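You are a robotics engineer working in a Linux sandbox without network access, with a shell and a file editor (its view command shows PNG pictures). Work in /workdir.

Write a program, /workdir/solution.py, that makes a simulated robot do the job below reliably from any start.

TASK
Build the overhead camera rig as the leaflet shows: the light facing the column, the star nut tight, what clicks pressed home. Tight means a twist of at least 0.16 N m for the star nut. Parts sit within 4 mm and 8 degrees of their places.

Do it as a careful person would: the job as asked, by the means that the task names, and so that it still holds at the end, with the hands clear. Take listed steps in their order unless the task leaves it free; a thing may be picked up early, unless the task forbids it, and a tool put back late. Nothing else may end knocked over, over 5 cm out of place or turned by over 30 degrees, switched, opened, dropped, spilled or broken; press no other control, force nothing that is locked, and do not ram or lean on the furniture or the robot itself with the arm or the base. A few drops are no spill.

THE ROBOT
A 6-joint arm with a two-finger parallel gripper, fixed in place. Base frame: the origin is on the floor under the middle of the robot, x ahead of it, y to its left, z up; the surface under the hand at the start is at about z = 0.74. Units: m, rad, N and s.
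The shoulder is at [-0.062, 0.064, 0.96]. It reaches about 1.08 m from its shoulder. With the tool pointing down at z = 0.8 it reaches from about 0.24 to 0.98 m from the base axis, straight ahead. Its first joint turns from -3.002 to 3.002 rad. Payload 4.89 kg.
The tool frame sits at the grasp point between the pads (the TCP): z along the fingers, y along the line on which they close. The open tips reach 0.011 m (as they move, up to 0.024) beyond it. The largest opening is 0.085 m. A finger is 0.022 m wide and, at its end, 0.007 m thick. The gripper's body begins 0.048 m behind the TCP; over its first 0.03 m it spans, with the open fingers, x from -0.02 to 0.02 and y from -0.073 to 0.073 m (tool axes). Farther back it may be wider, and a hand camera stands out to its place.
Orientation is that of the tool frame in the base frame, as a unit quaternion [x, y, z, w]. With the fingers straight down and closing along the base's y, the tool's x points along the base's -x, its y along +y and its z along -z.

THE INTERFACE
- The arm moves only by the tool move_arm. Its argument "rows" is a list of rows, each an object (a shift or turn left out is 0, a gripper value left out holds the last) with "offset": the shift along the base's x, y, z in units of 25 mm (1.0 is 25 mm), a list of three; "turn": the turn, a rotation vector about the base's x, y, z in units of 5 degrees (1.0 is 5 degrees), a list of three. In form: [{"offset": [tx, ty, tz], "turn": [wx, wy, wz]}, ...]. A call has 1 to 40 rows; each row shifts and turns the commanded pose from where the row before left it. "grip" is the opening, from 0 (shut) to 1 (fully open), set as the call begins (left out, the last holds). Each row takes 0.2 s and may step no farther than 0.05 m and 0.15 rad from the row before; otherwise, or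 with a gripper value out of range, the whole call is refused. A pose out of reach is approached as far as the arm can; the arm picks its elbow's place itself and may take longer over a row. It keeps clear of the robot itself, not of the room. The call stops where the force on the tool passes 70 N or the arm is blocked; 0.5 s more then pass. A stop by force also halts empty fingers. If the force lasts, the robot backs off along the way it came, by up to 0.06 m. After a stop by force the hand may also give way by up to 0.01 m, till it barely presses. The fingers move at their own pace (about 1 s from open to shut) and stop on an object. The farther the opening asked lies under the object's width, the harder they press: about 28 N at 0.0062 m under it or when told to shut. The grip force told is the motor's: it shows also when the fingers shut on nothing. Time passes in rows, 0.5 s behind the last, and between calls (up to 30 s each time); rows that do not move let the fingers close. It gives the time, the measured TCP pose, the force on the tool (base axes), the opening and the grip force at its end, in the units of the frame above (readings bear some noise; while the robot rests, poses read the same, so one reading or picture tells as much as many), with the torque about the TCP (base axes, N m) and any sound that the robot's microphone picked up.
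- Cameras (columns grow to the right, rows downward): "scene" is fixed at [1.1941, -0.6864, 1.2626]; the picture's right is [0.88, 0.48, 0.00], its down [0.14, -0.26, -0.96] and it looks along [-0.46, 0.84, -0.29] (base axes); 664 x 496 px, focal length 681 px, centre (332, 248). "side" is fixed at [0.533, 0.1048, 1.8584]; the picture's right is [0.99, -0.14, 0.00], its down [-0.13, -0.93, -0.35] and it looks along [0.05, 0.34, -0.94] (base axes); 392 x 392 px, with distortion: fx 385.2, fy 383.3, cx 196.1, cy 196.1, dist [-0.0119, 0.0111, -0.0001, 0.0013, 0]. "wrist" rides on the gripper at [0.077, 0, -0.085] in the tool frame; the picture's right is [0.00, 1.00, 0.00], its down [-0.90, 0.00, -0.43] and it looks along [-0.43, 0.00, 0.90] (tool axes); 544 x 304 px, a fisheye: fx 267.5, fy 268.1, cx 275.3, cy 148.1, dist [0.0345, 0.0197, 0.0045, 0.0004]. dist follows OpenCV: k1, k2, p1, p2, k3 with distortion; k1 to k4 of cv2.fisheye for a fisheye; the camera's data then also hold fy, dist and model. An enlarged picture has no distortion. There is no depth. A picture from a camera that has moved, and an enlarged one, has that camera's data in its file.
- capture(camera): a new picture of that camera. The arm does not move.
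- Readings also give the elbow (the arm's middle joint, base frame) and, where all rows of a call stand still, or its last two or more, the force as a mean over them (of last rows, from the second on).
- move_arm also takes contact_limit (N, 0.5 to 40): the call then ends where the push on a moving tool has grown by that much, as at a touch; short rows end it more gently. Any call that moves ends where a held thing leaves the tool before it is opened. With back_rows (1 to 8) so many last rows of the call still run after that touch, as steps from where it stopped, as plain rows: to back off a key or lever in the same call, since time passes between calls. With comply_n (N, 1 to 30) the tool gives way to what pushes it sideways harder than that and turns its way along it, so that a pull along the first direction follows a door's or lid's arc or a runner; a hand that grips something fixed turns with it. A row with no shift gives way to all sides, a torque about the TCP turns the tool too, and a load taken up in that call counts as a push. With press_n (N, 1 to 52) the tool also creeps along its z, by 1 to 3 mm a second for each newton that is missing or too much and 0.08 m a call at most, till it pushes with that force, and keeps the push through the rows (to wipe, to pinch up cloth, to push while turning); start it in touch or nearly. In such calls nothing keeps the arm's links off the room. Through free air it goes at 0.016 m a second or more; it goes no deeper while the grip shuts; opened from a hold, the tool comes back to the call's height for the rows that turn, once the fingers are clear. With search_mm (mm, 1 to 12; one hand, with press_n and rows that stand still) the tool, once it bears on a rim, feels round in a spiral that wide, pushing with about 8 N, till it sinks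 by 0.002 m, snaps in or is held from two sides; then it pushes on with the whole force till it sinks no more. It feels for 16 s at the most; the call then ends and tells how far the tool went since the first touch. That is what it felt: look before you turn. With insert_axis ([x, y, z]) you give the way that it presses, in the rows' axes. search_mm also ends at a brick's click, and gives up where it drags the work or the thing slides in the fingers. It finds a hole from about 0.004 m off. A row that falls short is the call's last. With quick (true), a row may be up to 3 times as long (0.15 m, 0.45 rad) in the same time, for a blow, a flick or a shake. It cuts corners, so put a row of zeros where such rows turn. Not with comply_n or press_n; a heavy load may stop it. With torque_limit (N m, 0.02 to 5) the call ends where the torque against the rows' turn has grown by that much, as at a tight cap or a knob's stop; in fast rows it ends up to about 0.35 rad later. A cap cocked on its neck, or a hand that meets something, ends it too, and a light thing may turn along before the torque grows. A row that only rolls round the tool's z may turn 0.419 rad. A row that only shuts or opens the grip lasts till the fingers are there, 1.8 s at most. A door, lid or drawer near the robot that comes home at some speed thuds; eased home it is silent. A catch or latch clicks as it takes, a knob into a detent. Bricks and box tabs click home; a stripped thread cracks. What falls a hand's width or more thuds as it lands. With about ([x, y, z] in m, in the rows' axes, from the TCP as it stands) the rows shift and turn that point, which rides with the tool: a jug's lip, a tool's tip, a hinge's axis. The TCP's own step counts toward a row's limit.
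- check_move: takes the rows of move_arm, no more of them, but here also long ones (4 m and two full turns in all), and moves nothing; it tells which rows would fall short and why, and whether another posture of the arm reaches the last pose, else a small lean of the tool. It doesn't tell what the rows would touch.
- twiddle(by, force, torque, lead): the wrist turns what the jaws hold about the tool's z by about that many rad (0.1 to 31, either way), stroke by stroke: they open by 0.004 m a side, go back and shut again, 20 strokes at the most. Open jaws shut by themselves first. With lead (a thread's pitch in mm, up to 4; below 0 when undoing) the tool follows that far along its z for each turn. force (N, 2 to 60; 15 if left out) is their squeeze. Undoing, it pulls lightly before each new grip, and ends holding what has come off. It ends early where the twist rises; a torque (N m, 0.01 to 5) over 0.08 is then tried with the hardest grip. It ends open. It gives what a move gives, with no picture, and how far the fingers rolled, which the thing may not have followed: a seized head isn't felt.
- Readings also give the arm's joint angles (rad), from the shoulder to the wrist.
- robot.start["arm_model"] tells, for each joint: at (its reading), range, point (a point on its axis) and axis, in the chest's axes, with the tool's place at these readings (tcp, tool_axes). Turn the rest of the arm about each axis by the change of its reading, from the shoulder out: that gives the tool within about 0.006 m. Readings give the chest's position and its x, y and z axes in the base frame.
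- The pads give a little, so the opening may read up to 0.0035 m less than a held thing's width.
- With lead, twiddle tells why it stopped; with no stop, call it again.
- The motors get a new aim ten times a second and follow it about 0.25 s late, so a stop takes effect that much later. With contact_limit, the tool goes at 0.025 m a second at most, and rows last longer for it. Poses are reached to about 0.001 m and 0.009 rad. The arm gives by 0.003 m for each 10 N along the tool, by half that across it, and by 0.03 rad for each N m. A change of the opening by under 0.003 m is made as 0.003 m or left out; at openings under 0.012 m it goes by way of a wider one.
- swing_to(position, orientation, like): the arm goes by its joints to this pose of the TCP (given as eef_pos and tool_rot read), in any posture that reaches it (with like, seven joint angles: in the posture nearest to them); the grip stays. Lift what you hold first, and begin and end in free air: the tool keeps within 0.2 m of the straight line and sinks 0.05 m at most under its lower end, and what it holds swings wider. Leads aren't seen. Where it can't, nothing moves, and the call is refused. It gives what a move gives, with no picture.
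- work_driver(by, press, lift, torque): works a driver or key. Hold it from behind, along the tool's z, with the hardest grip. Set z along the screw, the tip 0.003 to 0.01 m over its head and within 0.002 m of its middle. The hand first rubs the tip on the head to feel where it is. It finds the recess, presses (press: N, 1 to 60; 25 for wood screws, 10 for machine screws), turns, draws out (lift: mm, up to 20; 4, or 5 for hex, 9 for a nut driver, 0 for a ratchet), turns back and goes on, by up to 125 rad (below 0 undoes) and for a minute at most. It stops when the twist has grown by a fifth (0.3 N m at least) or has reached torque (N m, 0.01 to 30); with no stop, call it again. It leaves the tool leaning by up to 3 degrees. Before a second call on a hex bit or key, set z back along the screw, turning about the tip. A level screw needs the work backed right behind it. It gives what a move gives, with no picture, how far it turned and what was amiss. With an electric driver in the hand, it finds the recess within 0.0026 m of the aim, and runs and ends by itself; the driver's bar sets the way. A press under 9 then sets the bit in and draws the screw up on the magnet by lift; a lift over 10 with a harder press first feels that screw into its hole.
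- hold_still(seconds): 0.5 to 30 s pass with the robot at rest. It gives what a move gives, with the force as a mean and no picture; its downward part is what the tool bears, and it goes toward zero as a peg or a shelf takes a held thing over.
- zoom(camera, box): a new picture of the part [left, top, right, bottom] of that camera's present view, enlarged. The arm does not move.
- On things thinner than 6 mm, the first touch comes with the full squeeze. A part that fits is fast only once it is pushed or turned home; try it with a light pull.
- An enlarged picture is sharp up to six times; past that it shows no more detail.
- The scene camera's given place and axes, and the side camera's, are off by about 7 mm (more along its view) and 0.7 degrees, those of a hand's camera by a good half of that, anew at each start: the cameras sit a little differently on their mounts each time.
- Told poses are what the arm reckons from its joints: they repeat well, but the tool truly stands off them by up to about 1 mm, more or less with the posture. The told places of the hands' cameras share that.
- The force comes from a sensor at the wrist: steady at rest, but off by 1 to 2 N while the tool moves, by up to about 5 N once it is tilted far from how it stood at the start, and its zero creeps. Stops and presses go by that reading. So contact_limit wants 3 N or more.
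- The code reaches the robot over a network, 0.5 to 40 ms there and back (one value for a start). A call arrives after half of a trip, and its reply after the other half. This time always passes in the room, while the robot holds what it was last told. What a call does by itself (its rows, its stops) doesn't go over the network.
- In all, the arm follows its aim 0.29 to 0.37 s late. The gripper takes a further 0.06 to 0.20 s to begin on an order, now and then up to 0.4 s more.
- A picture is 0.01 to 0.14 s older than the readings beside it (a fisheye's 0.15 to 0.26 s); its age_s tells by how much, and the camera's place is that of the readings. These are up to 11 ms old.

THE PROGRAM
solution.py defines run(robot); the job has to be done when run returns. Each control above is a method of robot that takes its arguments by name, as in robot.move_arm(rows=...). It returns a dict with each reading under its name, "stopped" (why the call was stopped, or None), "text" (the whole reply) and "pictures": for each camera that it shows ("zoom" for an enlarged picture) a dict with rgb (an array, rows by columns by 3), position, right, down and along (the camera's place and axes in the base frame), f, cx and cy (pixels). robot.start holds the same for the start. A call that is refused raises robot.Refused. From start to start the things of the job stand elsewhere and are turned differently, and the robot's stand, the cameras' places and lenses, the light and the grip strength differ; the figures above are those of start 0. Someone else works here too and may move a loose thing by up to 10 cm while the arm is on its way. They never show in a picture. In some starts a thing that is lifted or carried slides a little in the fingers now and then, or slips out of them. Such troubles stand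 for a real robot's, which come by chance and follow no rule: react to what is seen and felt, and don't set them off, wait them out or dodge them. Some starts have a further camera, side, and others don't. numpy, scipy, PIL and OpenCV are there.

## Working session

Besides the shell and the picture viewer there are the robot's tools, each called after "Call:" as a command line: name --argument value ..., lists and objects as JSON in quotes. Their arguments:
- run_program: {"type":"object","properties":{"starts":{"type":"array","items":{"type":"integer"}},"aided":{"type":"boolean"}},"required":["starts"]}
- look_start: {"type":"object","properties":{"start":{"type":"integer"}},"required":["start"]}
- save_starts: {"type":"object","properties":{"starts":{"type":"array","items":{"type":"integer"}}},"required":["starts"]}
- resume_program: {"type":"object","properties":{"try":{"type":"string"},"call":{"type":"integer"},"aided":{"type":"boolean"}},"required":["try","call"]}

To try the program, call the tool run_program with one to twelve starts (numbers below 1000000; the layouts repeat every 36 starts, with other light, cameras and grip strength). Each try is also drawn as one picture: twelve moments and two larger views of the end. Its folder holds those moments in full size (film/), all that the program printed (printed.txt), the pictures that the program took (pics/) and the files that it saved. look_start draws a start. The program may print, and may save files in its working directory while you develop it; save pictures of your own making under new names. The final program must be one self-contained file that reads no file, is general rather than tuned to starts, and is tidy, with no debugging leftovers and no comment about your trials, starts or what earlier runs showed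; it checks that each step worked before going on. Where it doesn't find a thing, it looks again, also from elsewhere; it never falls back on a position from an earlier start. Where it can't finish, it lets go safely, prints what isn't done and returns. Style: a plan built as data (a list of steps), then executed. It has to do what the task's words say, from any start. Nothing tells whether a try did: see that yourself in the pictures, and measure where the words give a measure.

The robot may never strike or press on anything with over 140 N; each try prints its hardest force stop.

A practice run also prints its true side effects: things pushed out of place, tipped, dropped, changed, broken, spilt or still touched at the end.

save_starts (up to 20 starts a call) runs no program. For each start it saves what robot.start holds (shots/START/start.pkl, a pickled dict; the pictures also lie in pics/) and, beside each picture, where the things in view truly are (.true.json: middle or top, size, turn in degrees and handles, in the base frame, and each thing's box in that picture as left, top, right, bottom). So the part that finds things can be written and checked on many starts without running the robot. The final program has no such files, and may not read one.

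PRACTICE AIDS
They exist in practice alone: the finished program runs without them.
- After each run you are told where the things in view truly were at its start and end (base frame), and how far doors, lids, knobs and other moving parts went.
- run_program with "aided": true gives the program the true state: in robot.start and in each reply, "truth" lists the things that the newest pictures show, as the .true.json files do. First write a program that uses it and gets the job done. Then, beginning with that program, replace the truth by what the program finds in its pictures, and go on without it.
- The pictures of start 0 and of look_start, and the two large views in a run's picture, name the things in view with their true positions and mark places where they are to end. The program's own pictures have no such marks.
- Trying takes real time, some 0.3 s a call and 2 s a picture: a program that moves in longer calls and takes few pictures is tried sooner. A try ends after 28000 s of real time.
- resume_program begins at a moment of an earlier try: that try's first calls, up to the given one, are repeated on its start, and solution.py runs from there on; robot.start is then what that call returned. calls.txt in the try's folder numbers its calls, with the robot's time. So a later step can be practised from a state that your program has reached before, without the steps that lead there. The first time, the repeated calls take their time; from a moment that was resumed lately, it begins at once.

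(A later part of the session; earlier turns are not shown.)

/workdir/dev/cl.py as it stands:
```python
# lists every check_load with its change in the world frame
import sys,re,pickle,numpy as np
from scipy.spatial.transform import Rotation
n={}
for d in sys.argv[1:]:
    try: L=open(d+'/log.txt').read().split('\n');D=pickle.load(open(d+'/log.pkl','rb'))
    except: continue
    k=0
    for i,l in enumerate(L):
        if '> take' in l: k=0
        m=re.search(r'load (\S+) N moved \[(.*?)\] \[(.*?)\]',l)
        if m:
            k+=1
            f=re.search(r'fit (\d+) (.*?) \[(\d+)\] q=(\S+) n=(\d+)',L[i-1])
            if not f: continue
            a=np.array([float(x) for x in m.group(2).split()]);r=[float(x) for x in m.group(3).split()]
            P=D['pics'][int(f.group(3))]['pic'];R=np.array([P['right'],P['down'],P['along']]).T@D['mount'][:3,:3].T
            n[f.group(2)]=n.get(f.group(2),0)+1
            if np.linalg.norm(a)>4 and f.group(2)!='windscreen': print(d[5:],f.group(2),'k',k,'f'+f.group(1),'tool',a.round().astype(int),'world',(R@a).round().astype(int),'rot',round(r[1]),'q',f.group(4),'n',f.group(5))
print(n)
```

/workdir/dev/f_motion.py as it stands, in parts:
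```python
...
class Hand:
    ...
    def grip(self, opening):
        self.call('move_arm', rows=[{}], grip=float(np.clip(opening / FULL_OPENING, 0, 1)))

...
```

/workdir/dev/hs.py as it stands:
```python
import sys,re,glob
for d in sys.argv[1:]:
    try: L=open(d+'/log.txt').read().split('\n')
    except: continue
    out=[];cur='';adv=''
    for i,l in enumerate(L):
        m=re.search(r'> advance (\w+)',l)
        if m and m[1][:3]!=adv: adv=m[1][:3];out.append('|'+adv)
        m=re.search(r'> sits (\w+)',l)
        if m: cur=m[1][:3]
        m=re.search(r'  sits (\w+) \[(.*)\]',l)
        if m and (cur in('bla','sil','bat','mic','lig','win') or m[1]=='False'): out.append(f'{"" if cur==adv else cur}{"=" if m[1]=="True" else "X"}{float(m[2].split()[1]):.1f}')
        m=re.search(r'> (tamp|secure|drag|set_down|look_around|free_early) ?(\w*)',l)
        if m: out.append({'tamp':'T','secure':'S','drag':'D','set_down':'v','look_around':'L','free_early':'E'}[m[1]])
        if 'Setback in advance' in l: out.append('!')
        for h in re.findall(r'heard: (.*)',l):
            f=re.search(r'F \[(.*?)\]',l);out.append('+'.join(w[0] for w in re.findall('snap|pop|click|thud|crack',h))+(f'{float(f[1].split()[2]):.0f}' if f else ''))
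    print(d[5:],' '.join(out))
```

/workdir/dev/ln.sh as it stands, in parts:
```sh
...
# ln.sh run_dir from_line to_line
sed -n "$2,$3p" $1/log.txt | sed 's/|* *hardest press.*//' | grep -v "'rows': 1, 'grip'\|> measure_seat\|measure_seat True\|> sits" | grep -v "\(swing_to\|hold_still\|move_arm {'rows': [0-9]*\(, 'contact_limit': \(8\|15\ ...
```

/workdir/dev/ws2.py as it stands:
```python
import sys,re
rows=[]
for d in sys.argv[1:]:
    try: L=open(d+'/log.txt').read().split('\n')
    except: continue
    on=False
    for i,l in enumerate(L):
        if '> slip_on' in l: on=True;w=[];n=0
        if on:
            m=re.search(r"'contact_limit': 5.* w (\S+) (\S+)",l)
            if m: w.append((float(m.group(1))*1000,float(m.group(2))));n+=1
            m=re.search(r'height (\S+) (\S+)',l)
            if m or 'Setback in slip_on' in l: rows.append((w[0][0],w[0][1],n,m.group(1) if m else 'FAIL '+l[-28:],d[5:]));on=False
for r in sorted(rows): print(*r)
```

```bash
cd /workdir; python3 dev/hs.py runs/050_*; python3 dev/cl.py runs/050_*; python3 dev/ws2.py runs/050_*; grep -c "'grip': 0.3[5-9]" runs/050_*/log.txt;  awk '/> advance light/{p=1} p' runs/050_start22/log.txt | grep  "heard\|height\|Setback\|^[0-9. ]*>\|load\|fit .* light\|transfer\|contact_limit': [4567]" | cut -c1-190 | sed 's/move_arm//; s/stopped in row/row/; s/the force on the tool.*/F!/' | head -90
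```

```text
050_start22 |bla s16 =1.3 |sil s16 =0.1 |boo |sta v p-0 s0 p-0 S T s18 |cou |cam |bat p16 s+s20 p2 =2.0 S T s20 =0.9 |mic s16 =0.8 |win T s9 =0.1 |lig v ! v ! s21 =0.9 bat=0.4 win=-0.1
050_start57 |bla s14 =1.0 |sil s17 =-0.2 |boo |sta v p0 s-1 p-1 S s12 |cou |cam |bat s15 =0.6 |mic p0 s5 =2.0 S T s17 =0.4 |win T s4 =-0.1 |lig v s18 =0.9 bat=0.3 win=-0.1
050_start58 |bla s16 =1.1 |sil s20 =0.4 |boo |sta v p0 s1 p1 S s19 |cou |cam |bat s19 =0.5 |mic s15 =0.7 |win T s9 =0.3 |lig v s9 =1.6 bat=1.1 win=0.6
050_start82 |bla v v ! L s19 =1.3 |sil s18 =0.4 |boo |sta v p1 s1 p1 S s17 p-3 s18 p-3 s21 p-2 T s16 |cou |cam |bat p18 s2 =1.8 S p1 T s9 T s31 =0.2 |mic s16 =0.6 |win T s5 =0.9 |lig s11 =0.6 bat=0.0 win=-0.2
050_start83 |bla s20 =0.7 |sil s21 =0.4 |boo |sta p-1 s-0 p1 S s17 p-1 T s13 |cou |cam |bat p13 s+s22 =0.6 |mic v s14 =0.9 |win T s-0 =0.8 |lig s15 =0.6 bat=-0.1 win=-0.1
050_start85 |bla s16 =1.2 |sil s17 =0.5 |boo |sta v p-0 s-0 p-0 S s19 |cou |cam |bat p14 s18 =1.9 S T s19 =0.1 |mic s18 =1.0 |win T s0 =-1.2 |lig v s16 =1.0 bat=1.2 win=0.1
050_start86 |bla E v s16 =1.0 |sil s17 =1.0 |boo |sta p-0 S s18 |cou |cam |bat s+p13 s16 =0.6 |mic s17 =0.9 |win T s5 =-0.5 |lig ! L v s6 =1.0 bat=0.7 win=-1.6
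050_start87 |bla v v s17 =1.6 |sil s17 =0.6 |boo |sta S |cou |cam |bat p14 s+s18 =0.7 |mic s13 =0.8 |win T s8 =-0.5 |lig s8 =0.8 bat=1.2 win=-0.1
050_start22 light k 1 f149 tool [-7  2 13] world [  1   1 -15] rot 2 q 0.71 n 96
050_start82 camera k 2 f12 tool [-1  1  4] world [ 0  1 -4] rot 0 q 0.69 n 138
050_start87 boom k 2 f49 tool [-2  0  5] world [ 1 -2 -5] rot 7 q 0.68 n 154
{'black column': 17, 'silver column': 16, 'boom': 17, 'star nut': 26, 'counterweight': 18, 'camera': 21, 'battery': 16, 'microphone': 20, 'windscreen': 52, 'light': 33}
32.0 3.0 4 2.6 050_start57
32.300000000000004 2.3 3 2.6 050_start58
32.300000000000004 2.3 3 3.5 050_start22
32.4 2.9 4 2.5 050_start83
32.5 3.2 3 2.5 050_start82
32.5 3.6 4 6.2 050_start87
32.800000000000004 3.1 3 3.2 050_start86
32.9 2.8 4 0.4 050_start85
runs/050_start22/log.txt:2
runs/050_start57/log.txt:1
runs/050_start58/log.txt:2
runs/050_start82/log.txt:1
runs/050_start83/log.txt:1
runs/050_start85/log.txt:2
runs/050_start86/log.txt:1
runs/050_start87/log.txt:1
1257.2 > advance light #679
1257.2 > measure_seat light #679
1274.3 > locate light #688
1290.2   fit 129 light [117, 118] q=0.85 n=399 moved [-0.54 -0.25 -0.03] [ 0.88 -0.91  0.06] at [994.55 305.77 753.37] tilt 84.6
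1290.2   fit 130 light [117, 118] q=0.82 n=398 moved [-0.29  0.11  0.2 ] [0.07 0.11 0.06] at [994.25 305.88 753.57] tilt 84.7
1290.2    transfer light 8.04 w 0.04 z [-0.87 -0.5   0.  ] at [14.12 30.15 65.  ] stop (array([ 360.05, -135.95,   36.  ]), array([-0.,  1.,  0.]))
1290.2 > take light #695
1302.0   fit 131 light [117, 118, 119] q=0.81 n=560 moved [-0.18 -0.87 -0.2 ] [ 0.04 -0.11 -0.03] at [994.07 305.01 753.37] tilt 84.7
1302.0   fit 132 light [119] q=0.75 n=156 moved [-0.19 -0.06  0.11] [-0.02 -0.11 -0.17] at [993.88 304.96 753.48] tilt 84.7
1305.0    #701  {'rows': 7, 'contact_limit': 6} [969.5 281.  773.8] F [ 1.5 -0.6  0.5] M [0.11, 0.18, 0.0] w 0.048 0.1  
1309.5   fit 133 light [120] q=0.80 n=97 moved [ 0. -0. -0.] [-0. -0.  0.] at [994.2  304.88 778.65] tilt 84.7
1309.5    load 0.8 N moved [-0.39 -0.2  -0.13] [-0.02 -0.21  0.01]
1309.5 > set_down  #705
1319.8   fit 134 light [121] q=0.75 n=97 moved [ 0.  0. -0.] [-0. -0. -0.] at [852.1  222.72 801.87] tilt 90.3
1319.8    load 0.1 N moved [ 0.7   1.29 -0.79] [-0.22  0.08 -0.24]
1327.1 > advance light #715
1327.1 > measure_seat light #715
1340.4 > locate light #724
1351.5   fit 136 light [124, 125] q=0.84 n=372 moved [ 0.7   0.61 -0.84] [-0.39  0.25  0.25] at [850.66 223.14 776.31] tilt 89.8
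1351.5   fit 137 light [124, 125] q=0.81 n=372 moved [ 0.05 -0.12  0.24] [ 0.   -0.06  0.  ] at [850.72 223.03 776.56] tilt 89.9
1351.5    transfer light 0.94 w 0.02 z [ 0.   -0.71 -0.71] at [ 0.    6.27 71.27] stop None
1351.5 > take light #731
1363.3   fit 138 light [124, 125, 126] q=0.79 n=464 moved [-0.26 -0.19 -0.67] [0.13 0.05 0.02] at [850.46 222.83 775.89] tilt 89.8
1363.3   fit 139 light [126] q=0.66 n=92 moved [-0.12  0.08  0.03] [ 0.08 -0.19  0.13] at [850.34 222.91 775.92] tilt 90.0
1367.6    #738  {'rows': 14, 'contact_limit': 6} [820.6 222.8 781.4] F [ 2.7  0.2 -0.9] M [0.07, 0.09, -0.07] w 0.0347 0.0  
1371.7   fit 140 light [127] q=0.38 n=38 moved [-0. -0. -0.] [-0. -0.  0.] at [849.22 222.52 801.39] tilt 91.0
1371.7    load 1.3 N moved [ 0.55 -0.09 -1.05] [ 0.06 -1.29 -0.17]
1371.7 > line_up light #742
1380.7   fit 141 light [128] q=0.70 n=32 moved [ 0.  0. -0.] [-0.  0. -0.] at [535.48 345.61 825.78] tilt 2.4
1380.7    load -2.2 N moved [1.91 0.33 2.92] [ 0.15 -2.08  0.27]
1382.7 > lower light #749
1384.1    #750  {'rows': 11, 'contact_limit': 4} [545.1 336.5 847.9] F [ 0.7 -0.3  1.5] M [-0.09, -0.05, 0.03] w 0.02 40.0 row 5: F!
1385.4    #751  {'rows': 9, 'contact_limit': 5} [545.2 336.4 847.9] F [ 0.5 -0.1  1.8] M [-0.12, -0.1, 0.03] w 0.02 39.7 row 4: F!
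1400.7    #754  {'rows': 6, 'contact_limit': 6} [550.4 331.3 838.6] F [0.9 0.6 1.7] M [-0.14, 0.05, 0.06] w 0.02 40.4 row 3: F!
1420.5    #757  {'rows': 5, 'contact_limit': 7} [549.6 332.1 838.1] F [2.5 3.2 1.4] M [-0.13, -0.18, 0.09] w 0.02 39.9 row 3: F!
1421.7 ! Setback in lower the light did not find its way in
1421.7 ! Setback in advance the light did not find its way in
1422.7 > set_down  #759
1432.9   fit 143 light [129] q=0.56 n=45 moved [ 0.  0. -0.] [ 0. -0.  0.] at [727.66 227.46 799.62] tilt 90.5
1432.9    load -1.9 N moved [ 0.68 -0.48  0.38] [-0.16 -0.58 -0.4 ]
1440.4 > advance light #768
1440.4 > measure_seat light #768
1451.8 > locate light #775
1463.7   fit 145 light [132, 133] q=0.83 n=377 moved [ 1.06  0.42 -1.42] [-0.1  -0.15 -0.67] at [727.33 227.14 775.92] tilt 89.7
1463.7   fit 146 light [132, 133] q=0.80 n=377 moved [-0.    0.07  0.16] [0.02 0.   0.01] at [727.33 227.22 776.08] tilt 89.8
1463.7    transfer light 1.18 w 0.02 z [ 0.   -0.87 -0.5 ] at [ 0.    7.68 69.44] stop None
1463.7 > take light #782
1471.7   fit 147 light [132, 133, 134] q=0.83 n=517 moved [-0.07 -0.03  0.31] [-0.14 -0.01  0.04] at [727.25 227.19 776.4 ] tilt 89.6
1471.7   fit 148 light [134] q=0.86 n=141 moved [ 0.18 -0.16  0.6 ] [-0.42 -0.44  0.07] at [727.44 227.03 777.  ] tilt 89.0
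1476.2    #789  {'rows': 15, 'contact_limit': 6} [746.6 209.  784. ] F [1.  1.1 1.3] M [-0.21, 0.05, 0.11] w 0.0339 0.0  
1480.4   fit 149 light [135] q=0.71 n=96 moved [-0.  0. -0.] [ 0.  0. -0.] at [728.5  228.56 785.77] tilt 91.7
1480.4    load 1.7 N moved [-7.18  1.83 13.08] [0.21 2.05 0.34]
1485.0 ! Setback in advance the light has slid in the fingers
1485.0 > advance light #796
1485.0 > measure_seat light #796
1497.4 > locate light #804
1509.5   fit 151 light [138, 139] q=0.83 n=337 moved [-0.18  0.06 -6.64] [-0.97 -1.78 -0.64] at [728.21 228.62 775.63] tilt 89.8
1509.5   fit 152 light [138, 139] q=0.78 n=337 moved [ 0.07 -0.05  0.15] [0.07 0.06 0.06] at [728.28 228.57 775.77] tilt 89.9
1509.5    transfer light 0.96 w 0.02 z [ 0.   -0.71 -0.71] at [ 0.    6.27 71.27] stop None
1509.5 > take light #811
1517.9   fit 153 light [138, 139, 140] q=0.75 n=439 moved [ 0.06 -0.4   0.31] [-0.    0.12  0.03] at [728.34 228.17 776.07] tilt 89.9
1517.9   fit 154 light [140] q=0.58 n=102 moved [ 0.3  -0.3   0.09] [-0.13  0.01 -0.01] at [728.64 227.86 776.16] tilt 89.9
1522.4    #818  {'rows': 15, 'contact_limit': 6} [748.4 206.7 780.9] F [0.1 1.2 0.8] M [-0.19, -0.04, 0.09] w 0.0339 0.2  
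1526.6   fit 155 light [141] q=0.51 n=37 moved [-0. -0. -0.] [-0.  0. -0.] at [728.05 228.18 799.67] tilt 88.9
1526.6    load 1.8 N moved [0.42 0.2  0.72] [0.08 1.02 0.16]
1526.6 > line_up light #822
1537.3   fit 156 light [142] q=0.72 n=37 moved [0. 0. 0.] [-0.  0. -0.] at [537.6  344.32 826.32] tilt 2.8
1537.3    load 1.1 N moved [-0.24  0.67  1.24] [0.24 2.7  0.55]
1539.3 > lower light #829
1540.9    #830  {'rows': 9, 'contact_limit': 4} [541.  338.6 847.9] F [-0.1  0.2  1.5] M [-0.18, -0.12, 0.02] w 0.02 39.6 row 5: F!
1542.2    #831  {'rows': 8, 'contact_limit': 5} [541.  338.7 847.9] F [-0.1  0.6  1.5] M [-0.17, -0.1, 0.03] w 0.02 40.5 row 4: F!
1551.5    #834  {'rows': 4, 'contact_limit': 6} [537.6 340.7 837.4] F [0.5 1.  1.9] M [-0.27, -0.11, 0.1] w 0.02 39.0 row 3: F!
1551.5    height 5.8 0 0
1551.5 > press light #834
1558.5    #839  {'rows': 4, 'press_n': 22.0} [538.7 340.5 832.2] F [-3.8  0.8 21.1] M [-0.14, 0.3, 0.13] w 0.02 39.7  heard: snap
1560.7    height 0.7 1 0
1572.7 > sits light #849
1572.7   fit 159 light [143, 144] q=0.90 n=260 moved [-1.92 -0.53  0.9 ] [-1.01 -2.32 -0.13] at [535.59 343.5  801.53] tilt 2.5
1572.7 > review  #849
1589.7 > sits counterweight #858
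1589.7 > sits battery #858
1589.7 > sits windscreen #858
1589.7 > leave  #858
```

```bash
cd /workdir; for d in runs/04[5789]_* runs/050_*; do s=$(grep -o "heard: .*" $d/log.txt | grep -o "snap\|click" | wc -l); p=$(grep -o "heard: .*" $d/log.txt | grep -o "pop" | wc -l); z=$(grep -c "zoom heard" $d/log.txt); echo -n "${d:5}:$((s-p))/$z "; done; echo; ls runs/050_start22; head -5 runs/050_start22/calls.txt; grep -c heard runs/050_start22/calls.txt; cat dev/head.py dev/a_geo.py; sed -n 60,200p dev/c_shape.py
```

```text
045_start38:6/0 045_start39:6/0 045_start41:6/0 045_start43:6/0 045_start44:6/0 045_start46:6/0 045_start47:6/0 045_start50:6/0 047_start40:6/0 047_start51:6/0 047_start53:6/0 047_start54:6/0 047_start55:6/0 047_start73:6/0 047_start80:2/0 047_start84:6/0 048_start74:6/0 048_start75:6/0 048_start76:6/0 048_start77:6/0 048_start78:6/0 048_start79:6/0 048_start80:6/0 048_start81:6/0 049_start20:6/0 049_start21:6/0 049_start22:5/0 049_start23:6/0 049_start24:6/0 049_start25:6/0 050_start22:6/0 050_start57:6/0 050_start58:6/0 050_start82:6/0 050_start83:6/0 050_start85:6/0 050_start86:6/0 050_start87:6/0 
calls.txt
film
film.png
log.pkl
log.txt
pics
printed.txt
solution.py
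1 1.3 s move_arm
2 3.9 s move_arm
3 4.9 s hold_still
4 5.0 s zoom
5 8.8 s move_arm
0
"""Builds the overhead camera rig: finds each part with the hand camera, seats it, and checks that it sits."""
import re
from collections import namedtuple
from copy import copy
from functools import cache, cached_property
from itertools import product

import cv2
import numpy as np
from scipy.spatial.transform import Rotation


# ---------------------------------------------------------------- geometry

MM = 0.001
X, Y, Z = np.eye(3)


def unit(v):
    v = np.asarray(v, float)
    return v / (np.linalg.norm(v, axis=-1, keepdims=True) + 1e-12)


def pose(rot=None, at=(0, 0, 0)):
    """4x4 transform(s) from rotation matrices and positions."""
    rot, at = np.eye(3) if rot is None else np.asarray(rot), np.asarray(at, float)
    T = np.zeros(np.broadcast_shapes(rot.shape[:-2], at.shape[:-1]) + (4, 4))
    T[..., :3, :3], T[..., :3, 3], T[..., 3, 3] = rot, at, 1
    return T


def spin(axis, angle):
    """Rotation matrix (or matrices) about an axis."""
    vec = np.asarray(angle, float)[..., None] * np.asarray(axis, float)
    size = np.linalg.norm(vec, axis=-1)[..., None, None]
    cross = np.cross(np.eye(3), vec[..., None, :])
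    return np.eye(3) + np.sinc(size / np.pi) * cross + np.sinc(size / 2 / np.pi) ** 2 / 2 * cross @ cross


def turned(axis, degrees):
    return pose(spin(axis, np.radians(degrees)))


def shifted(T, offset):
    T = np.array(T)
    T[..., :3, 3] += offset
    return T


def inv(T):
    rot = np.swapaxes(T[..., :3, :3], -1, -2)
    return pose(rot, -np.einsum('...ij,...j->...i', rot, T[..., :3, 3]))


def carry(T, points):
    """Points (n, 3) through one transform, or through a stack of them."""
    return points @ np.swapaxes(T[..., :3, :3], -1, -2) + T[..., None, :3, 3]


def rotvec(rot):
    return Rotation.from_matrix(rot).as_rotvec()


def nudged(T, step):
    """T moved by a small step (shift, turn) given in its own axes."""
    return T @ pose(Rotation.from_rotvec(step[3:]).as_matrix(), step[:3])


def apart(A, B):
    """Distance and angle between two poses."""
    return np.linalg.norm(A[:3, 3] - B[:3, 3]), np.linalg.norm(rotvec(A[:3, :3] @ B[:3, :3].T))


def steps_between(poses):
    """The shifts and turns that lead from each pose to the next."""
    return np.diff(poses[:, :3, 3], axis=0), rotvec(poses[1:, :3, :3] @ poses[:-1, :3, :3].transpose(0, 2, 1))


def frame(z, x_hint):
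    """Rotation with the given z axis and its x axis as near the hint as it can be."""
    z = unit(z)
    x = unit(x_hint - z * np.sum(z * x_hint, axis=-1, keepdims=True))
    return np.stack(np.broadcast_arrays(x, np.cross(z, x), z), axis=-1)


def grid(xs, ys, zs):
    return np.stack(np.meshgrid(xs, ys, zs), axis=-1).reshape(-1, 3)


def ramp(values, low, high):
    return np.clip((values - low) / (high - low), 0, 1)


def angle_between(a, b):
    return np.arccos(np.clip(np.sum(unit(a) * unit(b), axis=-1), -1, 1))

            s, r = start[self.rounds, :, :2], ray[self.rounds, :, :2]
            rr = (r * r).sum(axis=-1)
            middle = -(s * r).sum(axis=-1) / rr
            square = middle ** 2 - ((s * s).sum(axis=-1) - self.halves[self.rounds, :1] ** 2) / rr
            chord = np.where(square > 0, np.sqrt(np.abs(square)), -1)
            enter[self.rounds] = np.maximum(enter[self.rounds], middle - chord)
            leave[self.rounds] = np.minimum(leave[self.rounds], middle + chord)
        return (np.maximum(enter, 0) < np.minimum(leave, 1)).any(axis=0)


def oblong(length, width, radius=0):
    """Outline of a rectangle, as a function of how far it is drawn in."""
    corners = np.array([(1, 1), (-1, 1), (-1, -1), (1, -1)])
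    if not radius:
        return lambda inset: corners * (np.array([length, width]) / 2 - inset)
    a = np.radians(np.arange(4)[:, None] * 90 + np.linspace(0, 90, 5)).ravel()
    centres = np.repeat(corners * (np.array([length, width]) / 2 - radius), 5, axis=0)
    return lambda inset: centres + max(radius - inset, 0.01) * np.c_[np.cos(a), np.sin(a)]


def disc(diameter, lobe=0):
    """Outline of a circle or, with lobes, of a six-pointed star knob."""
    a = np.linspace(0, 2 * np.pi, 72 if lobe else 40, endpoint=False)
    return lambda inset: (diameter / 2 - inset + lobe * (np.cos(6 * a) - 1))[:, None] * np.c_[np.cos(a), np.sin(a)]


def oval(length, width):
    return lambda inset: disc(width)(inset) * (length / width, 1)


def rail(length, inner, outer, degrees):
    """Outline of a bar that lies beside the middle, turned about it; only its inner face is drawn in."""
    half, rot = length / 2, spin(Z, np.radians(degrees))[:2, :2]
    return lambda inset: np.array([(half, outer), (-half, outer), (-half, inner + inset), (half, inner + inset)]) @ rot.T


def straight(bottom, top, bevel_bottom=0, bevel_top=0):
    """Profile [(inset, z)] of a straight piece with bevelled ends."""
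    return ([(bevel_bottom, bottom)] if bevel_bottom else []) + [(0, bottom + abs(bevel_bottom))] \
        + [(0, top - abs(bevel_top))] + ([(bevel_top, top)] if bevel_top else [])


def rounded(bottom, top, radius):
    """Profile of a piece with rounded ends."""
    arc = [(radius * (1 - np.sin(a)), radius * (1 - np.cos(a))) for a in np.linspace(0, np.pi / 2, 5)]
    return [(i, bottom + z) for i, z in arc] + [(i, top - z) for i, z in arc[::-1]]


def sweep(outline, profile, at):
    """An outline drawn along a profile, both in mm: its rings of corners and the normals of its faces."""
    rings = MM * np.array([np.c_[outline(inset) + at, np.full(len(outline(0)), z)] for inset, z in profile])
    along = np.roll(rings, -1, axis=1) - rings
    return rings, unit(np.cross(along[:-1] + along[1:], rings[1:] - rings[:-1]))


def ring_edges(rings, below, above, lift, bright=0):
    """Edges as rows of: both ends, both faces' normals, a step into free air, the bright side if known."""
    fields = np.broadcast_arrays(rings, np.roll(rings, -1, axis=1), below, above, lift, bright)
    return np.stack(fields, axis=2).reshape(-1, 6, 3)


class Piece:
    """A solid piece of one colour."""
    gap = Solids()

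    def __init__(self, colour, outline, profile, at=(0, 0)):
        self.colour = colour
        rings, faces = sweep(outline, profile, at)
        self.rings = rings
        cap = np.broadcast_to(Z, faces[:1].shape)
        below, above, beside = np.concatenate([-cap, faces]), np.concatenate([faces, cap]), np.roll(faces, 1, axis=1)
        upright = np.stack([rings[:-1], rings[1:], beside, faces, unit(beside + faces) * MM, 0 * faces], axis=2)
        self.edges = np.concatenate([ring_edges(rings, below, above, unit(below + above) * MM), upright.reshape(-1, 6, 3)])
        low, high = rings.min(axis=(0, 1)), rings.max(axis=(0, 1))
        radii = np.linalg.norm(outline(0), axis=1) * MM
        is_round = len(radii) > 20
        half = np.r_[[radii.max()] * 2, (high - low)[2] / 2] if is_round else (high - low) / 2
        self.solid = Solids(pose(None, (low + high) / 2), half, [is_round])
        self.core = Solids(self.solid.poses, half - 0.2 * MM - is_round * np.ptp(radii) * (X + Y), [is_round])
        cut = max(inset for inset, _ in profile) * MM
        self.core.halves -= 0.45 * cut * np.array([1, 1, 0.3])

    def triangles(self):
        """The surface as triangles (n, 3, 3) that turn anticlockwise seen from outside."""
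        ends = self.rings[[0, -1]].mean(axis=1, keepdims=True) + 0 * self.rings[:1]
        here = np.concatenate([ends[:1], self.rings, ends[1:]])
        onward = np.roll(here, -1, axis=1)
        halves = [(here[:-1], onward[:-1], onward[1:]), (here[:-1], onward[1:], here[1:])]
        return np.concatenate([np.stack(corners, axis=2).reshape(-1, 3, 3) for corners in halves])


class Mouth:
    """The rim of a hole that opens upward (way = 1) or downward (way = -1) at height z."""
    colour = None

    def __init__(self, outline, z, bevel=0, at=(0, 0), way=1):
        profile = [(0, z - way * (bevel + 1)), (0, z - way * bevel)] + ([(-bevel, z)] if bevel else [])
        rings, faces = sweep(outline, profile, at)
        faces = np.concatenate([-way * faces, np.broadcast_to(way * Z, faces[:1].shape)])
        self.edges = ring_edges(rings[1:], faces[:-1], faces[1:], Z * ((z + way) * MM - rings[1:, :, 2:]))
        self.gap = Solids(pose(None, rings[-1].mean(axis=0)), np.ptp(rings[-1], axis=0) / 2 + Z * MM, [len(rings[0]) > 20])


class Line:
    """A bright line drawn on a face, between the two points of a profile."""
    colour, gap = None, Solids()

    def __init__(self, outline, profile, at=(0, 0)):
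        rings, faces = sweep(outline, profile, at)
        self.edges = ring_edges(rings, faces, faces, faces * MM, unit(rings[::-1] - rings))
```

```bash
cd /workdir; cat dev/mk.sh; dev/mk.sh; wc -l solution.py; awk 'length>130' solution.py | head; python3 -m pyflakes solution.py 2>&1 | head; grep -n "open(\|pickle\|import " solution.py
```

```text
#!/bin/bash
cd /workdir; python3 - "$@" <<'PY'
import sys,glob,ast
parts=[open(f).read().strip('\n') for f in ['dev/head.py']+sorted(glob.glob('dev/[a-j]_*.py'))]
parts+=['import time,pickle\n'+open(f).read() for f in sys.argv[1:]]
s='\n\n\n'.join(parts)+'\n';ast.parse(s);open('solution.py','w').write(s);print(s.count('\n'),'lines')
PY
2420 lines
2420 solution.py
python3.13: No module named pyflakes
2:import re
3:from collections import namedtuple
4:from copy import copy
5:from functools import cache, cached_property
6:from itertools import product
8:import cv2
9:import numpy as np
10:from scipy.spatial.transform import Rotation
```

```bash
cd /workdir; python3 - <<'E'
import ast,re,collections
s=open('solution.py').read();t=ast.parse(s)
words=collections.Counter(re.findall(r'[A-Za-z_]\w*',s))
for n in ast.walk(t):
    if isinstance(n,(ast.FunctionDef,ast.ClassDef)) and words[n.name]<2: print('unused def',n.name)
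    if isinstance(n,ast.Name) and isinstance(n.ctx,ast.Store) and words[n.id]<2: print('unused name',n.id,n.lineno)
    if isinstance(n,ast.FunctionDef):
        body=collections.Counter(x.id for x in ast.walk(n) if isinstance(x,ast.Name) and isinstance(x.ctx,ast.Load))
        for a in n.args.args:
            if a.arg not in body and a.arg!='self': print('unused arg',n.name,a.arg)
        for x in ast.walk(n):
            if isinstance(x,ast.Name) and isinstance(x.ctx,ast.Store) and x.id not in body and x.id!='_': print('unused local',n.name,x.id,x.lineno)
E
grep -n "print(" solution.py; md5sum solution.py; cp solution.py dev/final_a.py
```

```text
unused def run
unused def __add__
2408:                print('setback:', setback)
2420:        print('not done:', ', '.join(undone))
7779a0a3e51c2a22b23c9de85a37265b  solution.py
```

Call:
run_program --starts '[26,27,28,29,30]'

```text
start 26: the program ran to its end; ended at 1295 s after 680 calls; force stops 0; side effects: none; picture: runs/051_start26/film.png
truly, at the start (base frame, m): slate stand middle [0.554, 0.464, 0.762], turned 22.0 degrees; red boom middle [0.213, 0.662, 0.775], turned 167.0 degrees; counterweight middle [0.427, 0.794, 0.754], turned 135.0 degrees; small camera middle [0.753, 0.126, 0.779], turned -107.0 degrees; black column middle [0.339, 0.755, 0.806], turned -47.0 degrees; silver column middle [0.407, 0.683, 0.798], turned -47.0 degrees; star nut middle [0.435, 0.648, 0.758], turned -151.0 degrees; battery pack middle [0.795, 0.33, 0.759], turned -1.0 degrees; microphone middle [0.717, 0.263, 0.759], turned -63.0 degrees; foam windscreen middle [0.671, 0.335, 0.768], turned 107.0 degrees; video light middle [0.862, 0.24, 0.758], turned 11.0 degrees; leaflet middle [0.664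, 0.573, 1.05], turned -45.0 degrees
truly, at the end (base frame, m): slate stand middle [0.536, 0.436, 0.762], turned 29.0 degrees; red boom middle [0.483, 0.407, 0.945], turned 30.0 degrees; counterweight middle [0.397, 0.358, 0.948], turned 95.0 degrees; small camera middle [0.557, 0.45, 0.937], turned -150.0 degrees; black column middle [0.453, 0.39, 0.816], turned -60.0 degrees; silver column middle [0.453, 0.39, 0.904], turned -60.0 degrees; star nut middle [0.453, 0.39, 0.949], turned -146.0 degrees; battery pack middle [0.558, 0.451, 0.974], turned 30.0 degrees; microphone middle [0.503, 0.419, 0.961], turned -61.0 degrees; foam windscreen middle [0.504, 0.42, 0.992], turned 115.0 degrees; video light middle [0.593, 0.53, 0.801], turned 29.0 degrees; camera board middle [0.745, 0.268, 0.748], turned -47.0 degrees; lemon oil bottle middle [0.909, -0.128, 0.806], turned -45.0 degrees; chilli oil bottle middle [0.969, -0.068, 0.806], turned -45.0 degrees

start 27: the program ran to its end; ended at 1480 s after 767 calls; force stops 0; side effects: none; picture: runs/051_start27/film.png
truly, at the start (base frame, m): slate stand middle [0.759, 0.043, 0.762], turned -79.0 degrees; red boom middle [0.674, 0.345, 0.775], turned -93.0 degrees; counterweight middle [0.604, 0.15, 0.754], turned -86.0 degrees; small camera middle [0.635, -0.374, 0.779], turned 85.0 degrees; black column middle [0.837, 0.385, 0.806], turned -93.0 degrees; silver column middle [0.832, 0.286, 0.798], turned -93.0 degrees; star nut middle [0.604, 0.022, 0.75], turned 168.0 degrees; battery pack middle [0.617, -0.309, 0.759], turned -179.0 degrees; microphone middle [0.875, -0.367, 0.751], turned 57.0 degrees; foam windscreen middle [0.728, -0.282, 0.768], turned 16.0 degrees; video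 light middle [0.739, -0.16, 0.758], turned 42.0 degrees; leaflet middle [0.875, 0.036, 1.05], turned -90.0 degrees; column board middle [0.754, 0.34, 0.748], turned -93.0 degrees; camera board middle [0.708, -0.266, 0.748], turned -93.0 degrees
truly, at the end (base frame, m): slate stand middle [0.7, 0.052, 0.762], turned -85.0 degrees; red boom middle [0.696, 0.113, 0.945], turned -82.0 degrees; counterweight middle [0.683, 0.21, 0.948], turned -41.0 degrees; small camera middle [0.707, 0.028, 0.937], turned 98.0 degrees; black column middle [0.691, 0.146, 0.816], turned -173.0 degrees; silver column middle [0.691, 0.146, 0.904], turned -83.0 degrees; star nut middle [0.691, 0.146, 0.949], turned 164.0 degrees; battery pack middle [0.707, 0.027, 0.974], turned 97.0 degrees; microphone middle [0.699, 0.089, 0.961], turned -174.0 degrees; foam windscreen middle [0.699, 0.088, 0.992], turned 45.0 degrees; video light middle [0.764, -0.038, 0.801], turned -85.0 degrees; camera board middle [0.708, -0.266, 0.748], turned -93.0 degrees; lemon oil bottle middle [0.552, -0.634, 0.806], turned -90.0 degrees; chilli oil bottle middle [0.637, -0.634, 0.806], turned -90.0 degrees; dome nut middle [0.467, -0.634, 0.758], turned -90.0 degrees
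setback: the stand has moved

start 28: the program ran to its end; ended at 1235 s after 649 calls; force stops 0; side effects: none; picture: runs/051_start28/film.png
truly, at the start (base frame, m): slate stand middle [0.704, -0.221, 0.762], turned -92.0 degrees; red boom middle [0.567, 0.106, 0.775], turned -94.0 degrees; counterweight middle [0.819, 0.118, 0.754], turned 0.0 degrees; small camera middle [0.646, -0.695, 0.762], turned -9.0 degrees; black column middle [0.73, 0.145, 0.806], turned -94.0 degrees; silver column middle [0.724, 0.045, 0.798], turned -94.0 degrees; star nut middle [0.55, -0.281, 0.75], turned -112.0 degrees; battery pack middle [0.626, -0.427, 0.759], turned 109.0 degrees; microphone middle [0.612, -0.526, 0.759], turned -101.0 degrees; foam windscreen middle [0.53, -0.531, 0.758], turned -84.0 degrees; video light middle [0.788, -0.491, 0.758], turned 58.0 degrees; column board middle [0.647, 0.1, 0.748], turned -94.0 degrees; leaflet middle [0.825, -0.214, 1.05], turned -90.0 degrees
truly, at the end (base frame, m): slate stand middle [0.685, -0.233, 0.762], turned -101.0 degrees; red boom middle [0.698, -0.174, 0.945], turned -100.0 degrees; counterweight middle [0.715, -0.077, 0.948], turned -40.0 degrees; small camera middle [0.684, -0.258, 0.937], turned 81.0 degrees; black column middle [0.704, -0.14, 0.816], turned -100.0 degrees; silver column middle [0.704, -0.14, 0.904], turned -100.0 degrees; star nut middle [0.704, -0.14, 0.949], turned 28.0 degrees; battery pack middle [0.684, -0.259, 0.974], turned 80.0 degrees; microphone middle [0.694, -0.197, 0.961], turned 109.0 degrees; foam windscreen middle [0.694, -0.198, 0.992], turned 62.0 degrees; video light middle [0.72, -0.338, 0.801], turned -102.0 degrees; leaflet middle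 [0.825, -0.214, 1.05], turned -90.0 degrees; camera board middle [0.688, -0.513, 0.748], turned -94.0 degrees

start 29: the program ran to its end; ended at 1232 s after 676 calls; force stops 0; side effects: none; picture: runs/051_start29/film.png
truly, at the start (base frame, m): slate stand middle [0.552, 0.515, 0.762], turned -47.0 degrees; red boom middle [0.247, 0.65, 0.775], turned -37.0 degrees; counterweight middle [0.413, 0.635, 0.759], turned 138.0 degrees; small camera middle [0.753, 0.152, 0.779], turned 149.0 degrees; black column middle [0.304, 0.808, 0.806], turned -37.0 degrees; silver column middle [0.384, 0.748, 0.798], turned -37.0 degrees; star nut middle [0.202, 0.814, 0.751], turned 141.0 degrees; battery pack middle [0.805, 0.19, 0.759], turned 135.0 degrees; microphone middle [0.746, 0.278, 0.759], turned -84.0 degrees; foam windscreen middle [0.68, 0.378, 0.768], turned 176.0 degrees; video light middle [0.703, 0.254, 0.758], turned 65.0 degrees; camera board middle [0.758, 0.3, 0.748], turned -39.0 degrees; leaflet middle [0.628, 0.609, 1.05], turned -45.0 degrees
truly, at the end (base frame, m): slate stand middle [0.53, 0.5, 0.762], turned -56.0 degrees; red boom middle [0.497, 0.551, 0.945], turned -54.0 degrees; counterweight middle [0.439, 0.632, 0.948], turned 149.0 degrees; small camera middle [0.546, 0.482, 0.937], turned 126.0 degrees; black column middle [0.477, 0.579, 0.816], turned -56.0 degrees; silver column middle [0.477, 0.579, 0.904], turned -55.0 degrees; star nut middle [0.477, 0.579, 0.949], turned 133.0 degrees; battery pack middle [0.547, 0.481, 0.974], turned 125.0 degrees; microphone middle [0.511, 0.532, 0.961], turned 178.0 degrees; foam windscreen middle [0.511, 0.531, 0.992], turned -166.0 degrees; video light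 middle [0.629, 0.453, 0.802], turned -56.0 degrees; leaflet middle [0.628, 0.609, 1.05], turned -45.0 degrees; camera board middle [0.758, 0.3, 0.748], turned -39.0 degrees
setback: the star nut has left the fingers

start 30: the program ran to its end; ended at 1926 s after 1024 calls; force stops 0; side effects: none; picture: runs/051_start30/film.png
truly, at the start (base frame, m): slate stand middle [0.536, 0.515, 0.762], turned -43.0 degrees; red boom middle [0.256, 0.64, 0.775], turned 138.0 degrees; counterweight middle [0.265, 0.887, 0.762], turned -27.0 degrees; small camera middle [0.593, 0.294, 0.779], turned -93.0 degrees; black column middle [0.318, 0.844, 0.806], turned -39.0 degrees; silver column middle [0.396, 0.781, 0.798], turned -39.0 degrees; star nut middle [0.389, 0.461, 0.75], turned -96.0 degrees; battery pack middle [0.883, 0.253, 0.755], turned -139.0 degrees; microphone middle [0.441, 0.405, 0.751], turned -119.0 degrees; foam windscreen middle [0.757, 0.192, 0.768], turned -38.0 degrees; video light middle [0.773, 0.374, 0.758], turned 123.0 degrees; leaflet middle [0.628, 0.609, 1.05], turned -45.0 degrees; camera board middle [0.734, 0.287, 0.748], turned -39.0 degrees
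truly, at the end (base frame, m): slate stand middle [0.5, 0.513, 0.762], turned -48.0 degrees; red boom middle [0.458, 0.558, 0.945], turned -50.0 degrees; counterweight middle [0.395, 0.634, 0.949], turned -74.0 degrees; small camera middle [0.513, 0.492, 0.937], turned -51.0 degrees; black column middle [0.437, 0.584, 0.816], turned -140.0 degrees; silver column middle [0.437, 0.585, 0.904], turned -50.0 degrees; star nut middle [0.437, 0.585, 0.949], turned -102.0 degrees; battery pack middle [0.514, 0.492, 0.975], turned -51.0 degrees; microphone middle [0.474, 0.54, 0.961], turned -178.0 degrees; foam windscreen middle [0.474, 0.539, 0.992], turned 1.0 degrees; video light middle [0.605, 0.479, 0.801], turned -48.0 degrees; leaflet middle [0.628, 0.609, 1.05], turned -45.0 degrees; camera board middle [0.734, 0.287, 0.748], turned -39.0 degrees
setback: the black column has left the fingers
setback: the camera did not find its way in
setback: the camera cannot be put there as it is held
setback: the camera does not sit
```

View /workdir/runs/051_start30/film.png

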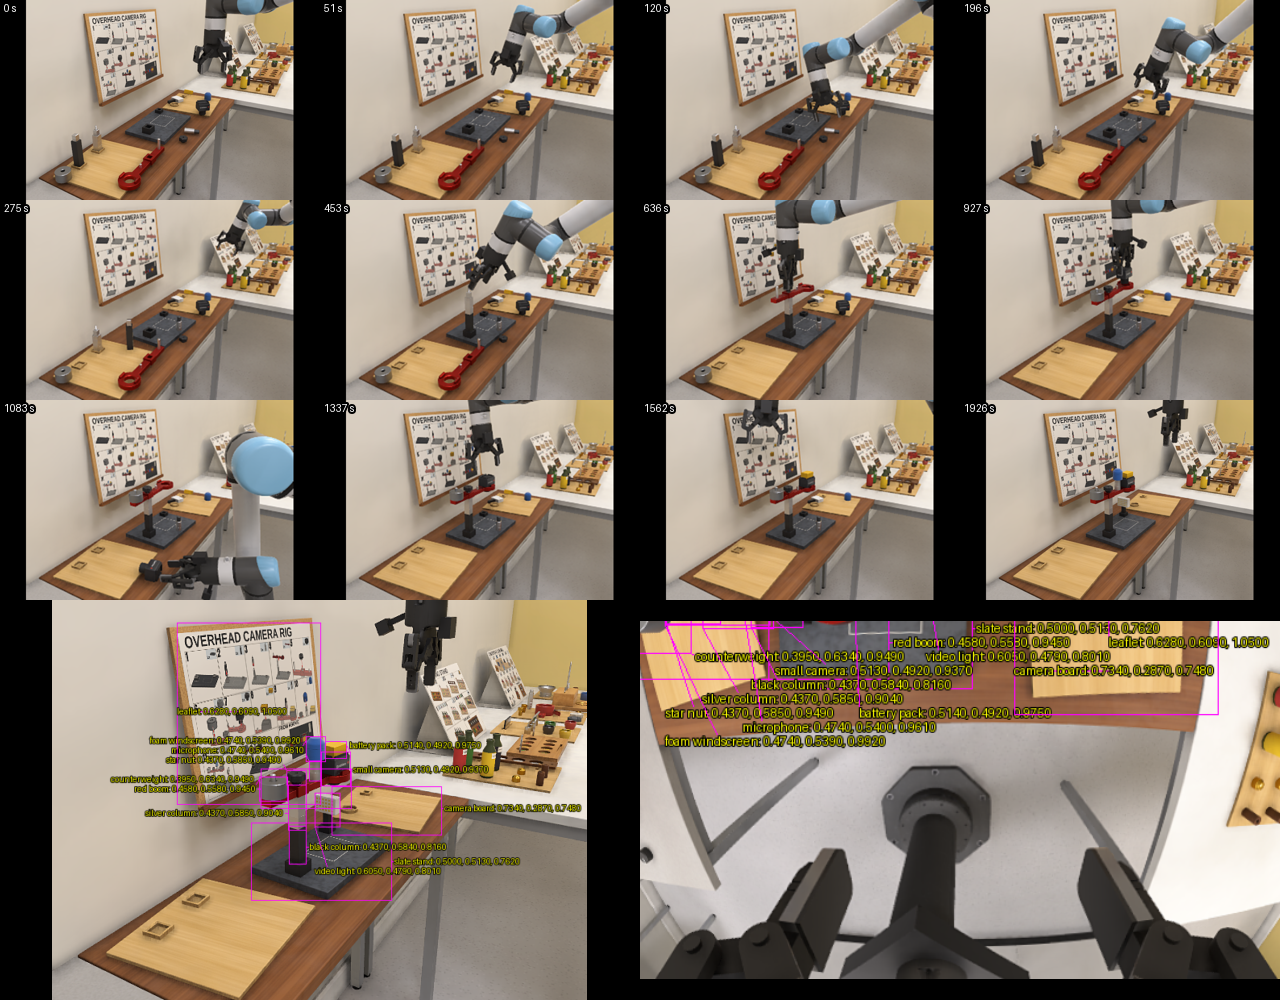

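```bash
cd /workdir; for d in runs/051_*; do echo $d; cat $d/printed.txt; ls $d $d/film | tr '\n' ' '; echo; done; tail -5 runs/051_start30/calls.txt | cut -c1-300
```

```text
runs/051_start26
runs/051_start26: calls.txt film film.png pics printed.txt solution.py  runs/051_start26/film: 00_0s.png 01_36s.png 02_64s.png 03_170s.png 04_227s.png 05_317s.png 06_395s.png 07_563s.png 08_704s.png 09_968s.png 10_1133s.png 11_1295s.png 
runs/051_start27
setback: the stand has moved
runs/051_start27: calls.txt film film.png pics printed.txt solution.py  runs/051_start27/film: 00_0s.png 01_39s.png 02_103s.png 03_184s.png 04_254s.png 05_357s.png 06_497s.png 07_684s.png 08_892s.png 09_1099s.png 10_1286s.png 11_1480s.png 
runs/051_start28
runs/051_start28: calls.txt film film.png pics printed.txt solution.py  runs/051_start28/film: 00_0s.png 01_41s.png 02_65s.png 03_140s.png 04_218s.png 05_302s.png 06_377s.png 07_543s.png 08_747s.png 09_975s.png 10_1083s.png 11_1235s.png 
runs/051_start29
setback: the star nut has left the fingers
runs/051_start29: calls.txt film film.png pics printed.txt solution.py  runs/051_start29/film: 00_0s.png 01_41s.png 02_93s.png 03_154s.png 04_213s.png 05_268s.png 06_377s.png 07_488s.png 08_698s.png 09_965s.png 10_1072s.png 11_1232s.png 
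runs/051_start30
setback: the black column has left the fingers
setback: the camera did not find its way in
setback: the camera cannot be put there as it is held
setback: the camera does not sit
runs/051_start30: calls.txt film film.png pics printed.txt solution.py  runs/051_start30/film: 00_0s.png 01_51s.png 02_120s.png 03_196s.png 04_275s.png 05_453s.png 06_636s.png 07_927s.png 08_1083s.png 09_1337s.png 10_1562s.png 11_1926s.png 
1020 1914.5 s zoom
1021 1919.7 s move_arm
1022 1920.7 s hold_still
1023 1920.7 s zoom
1024 1926.2 s move_arm
```

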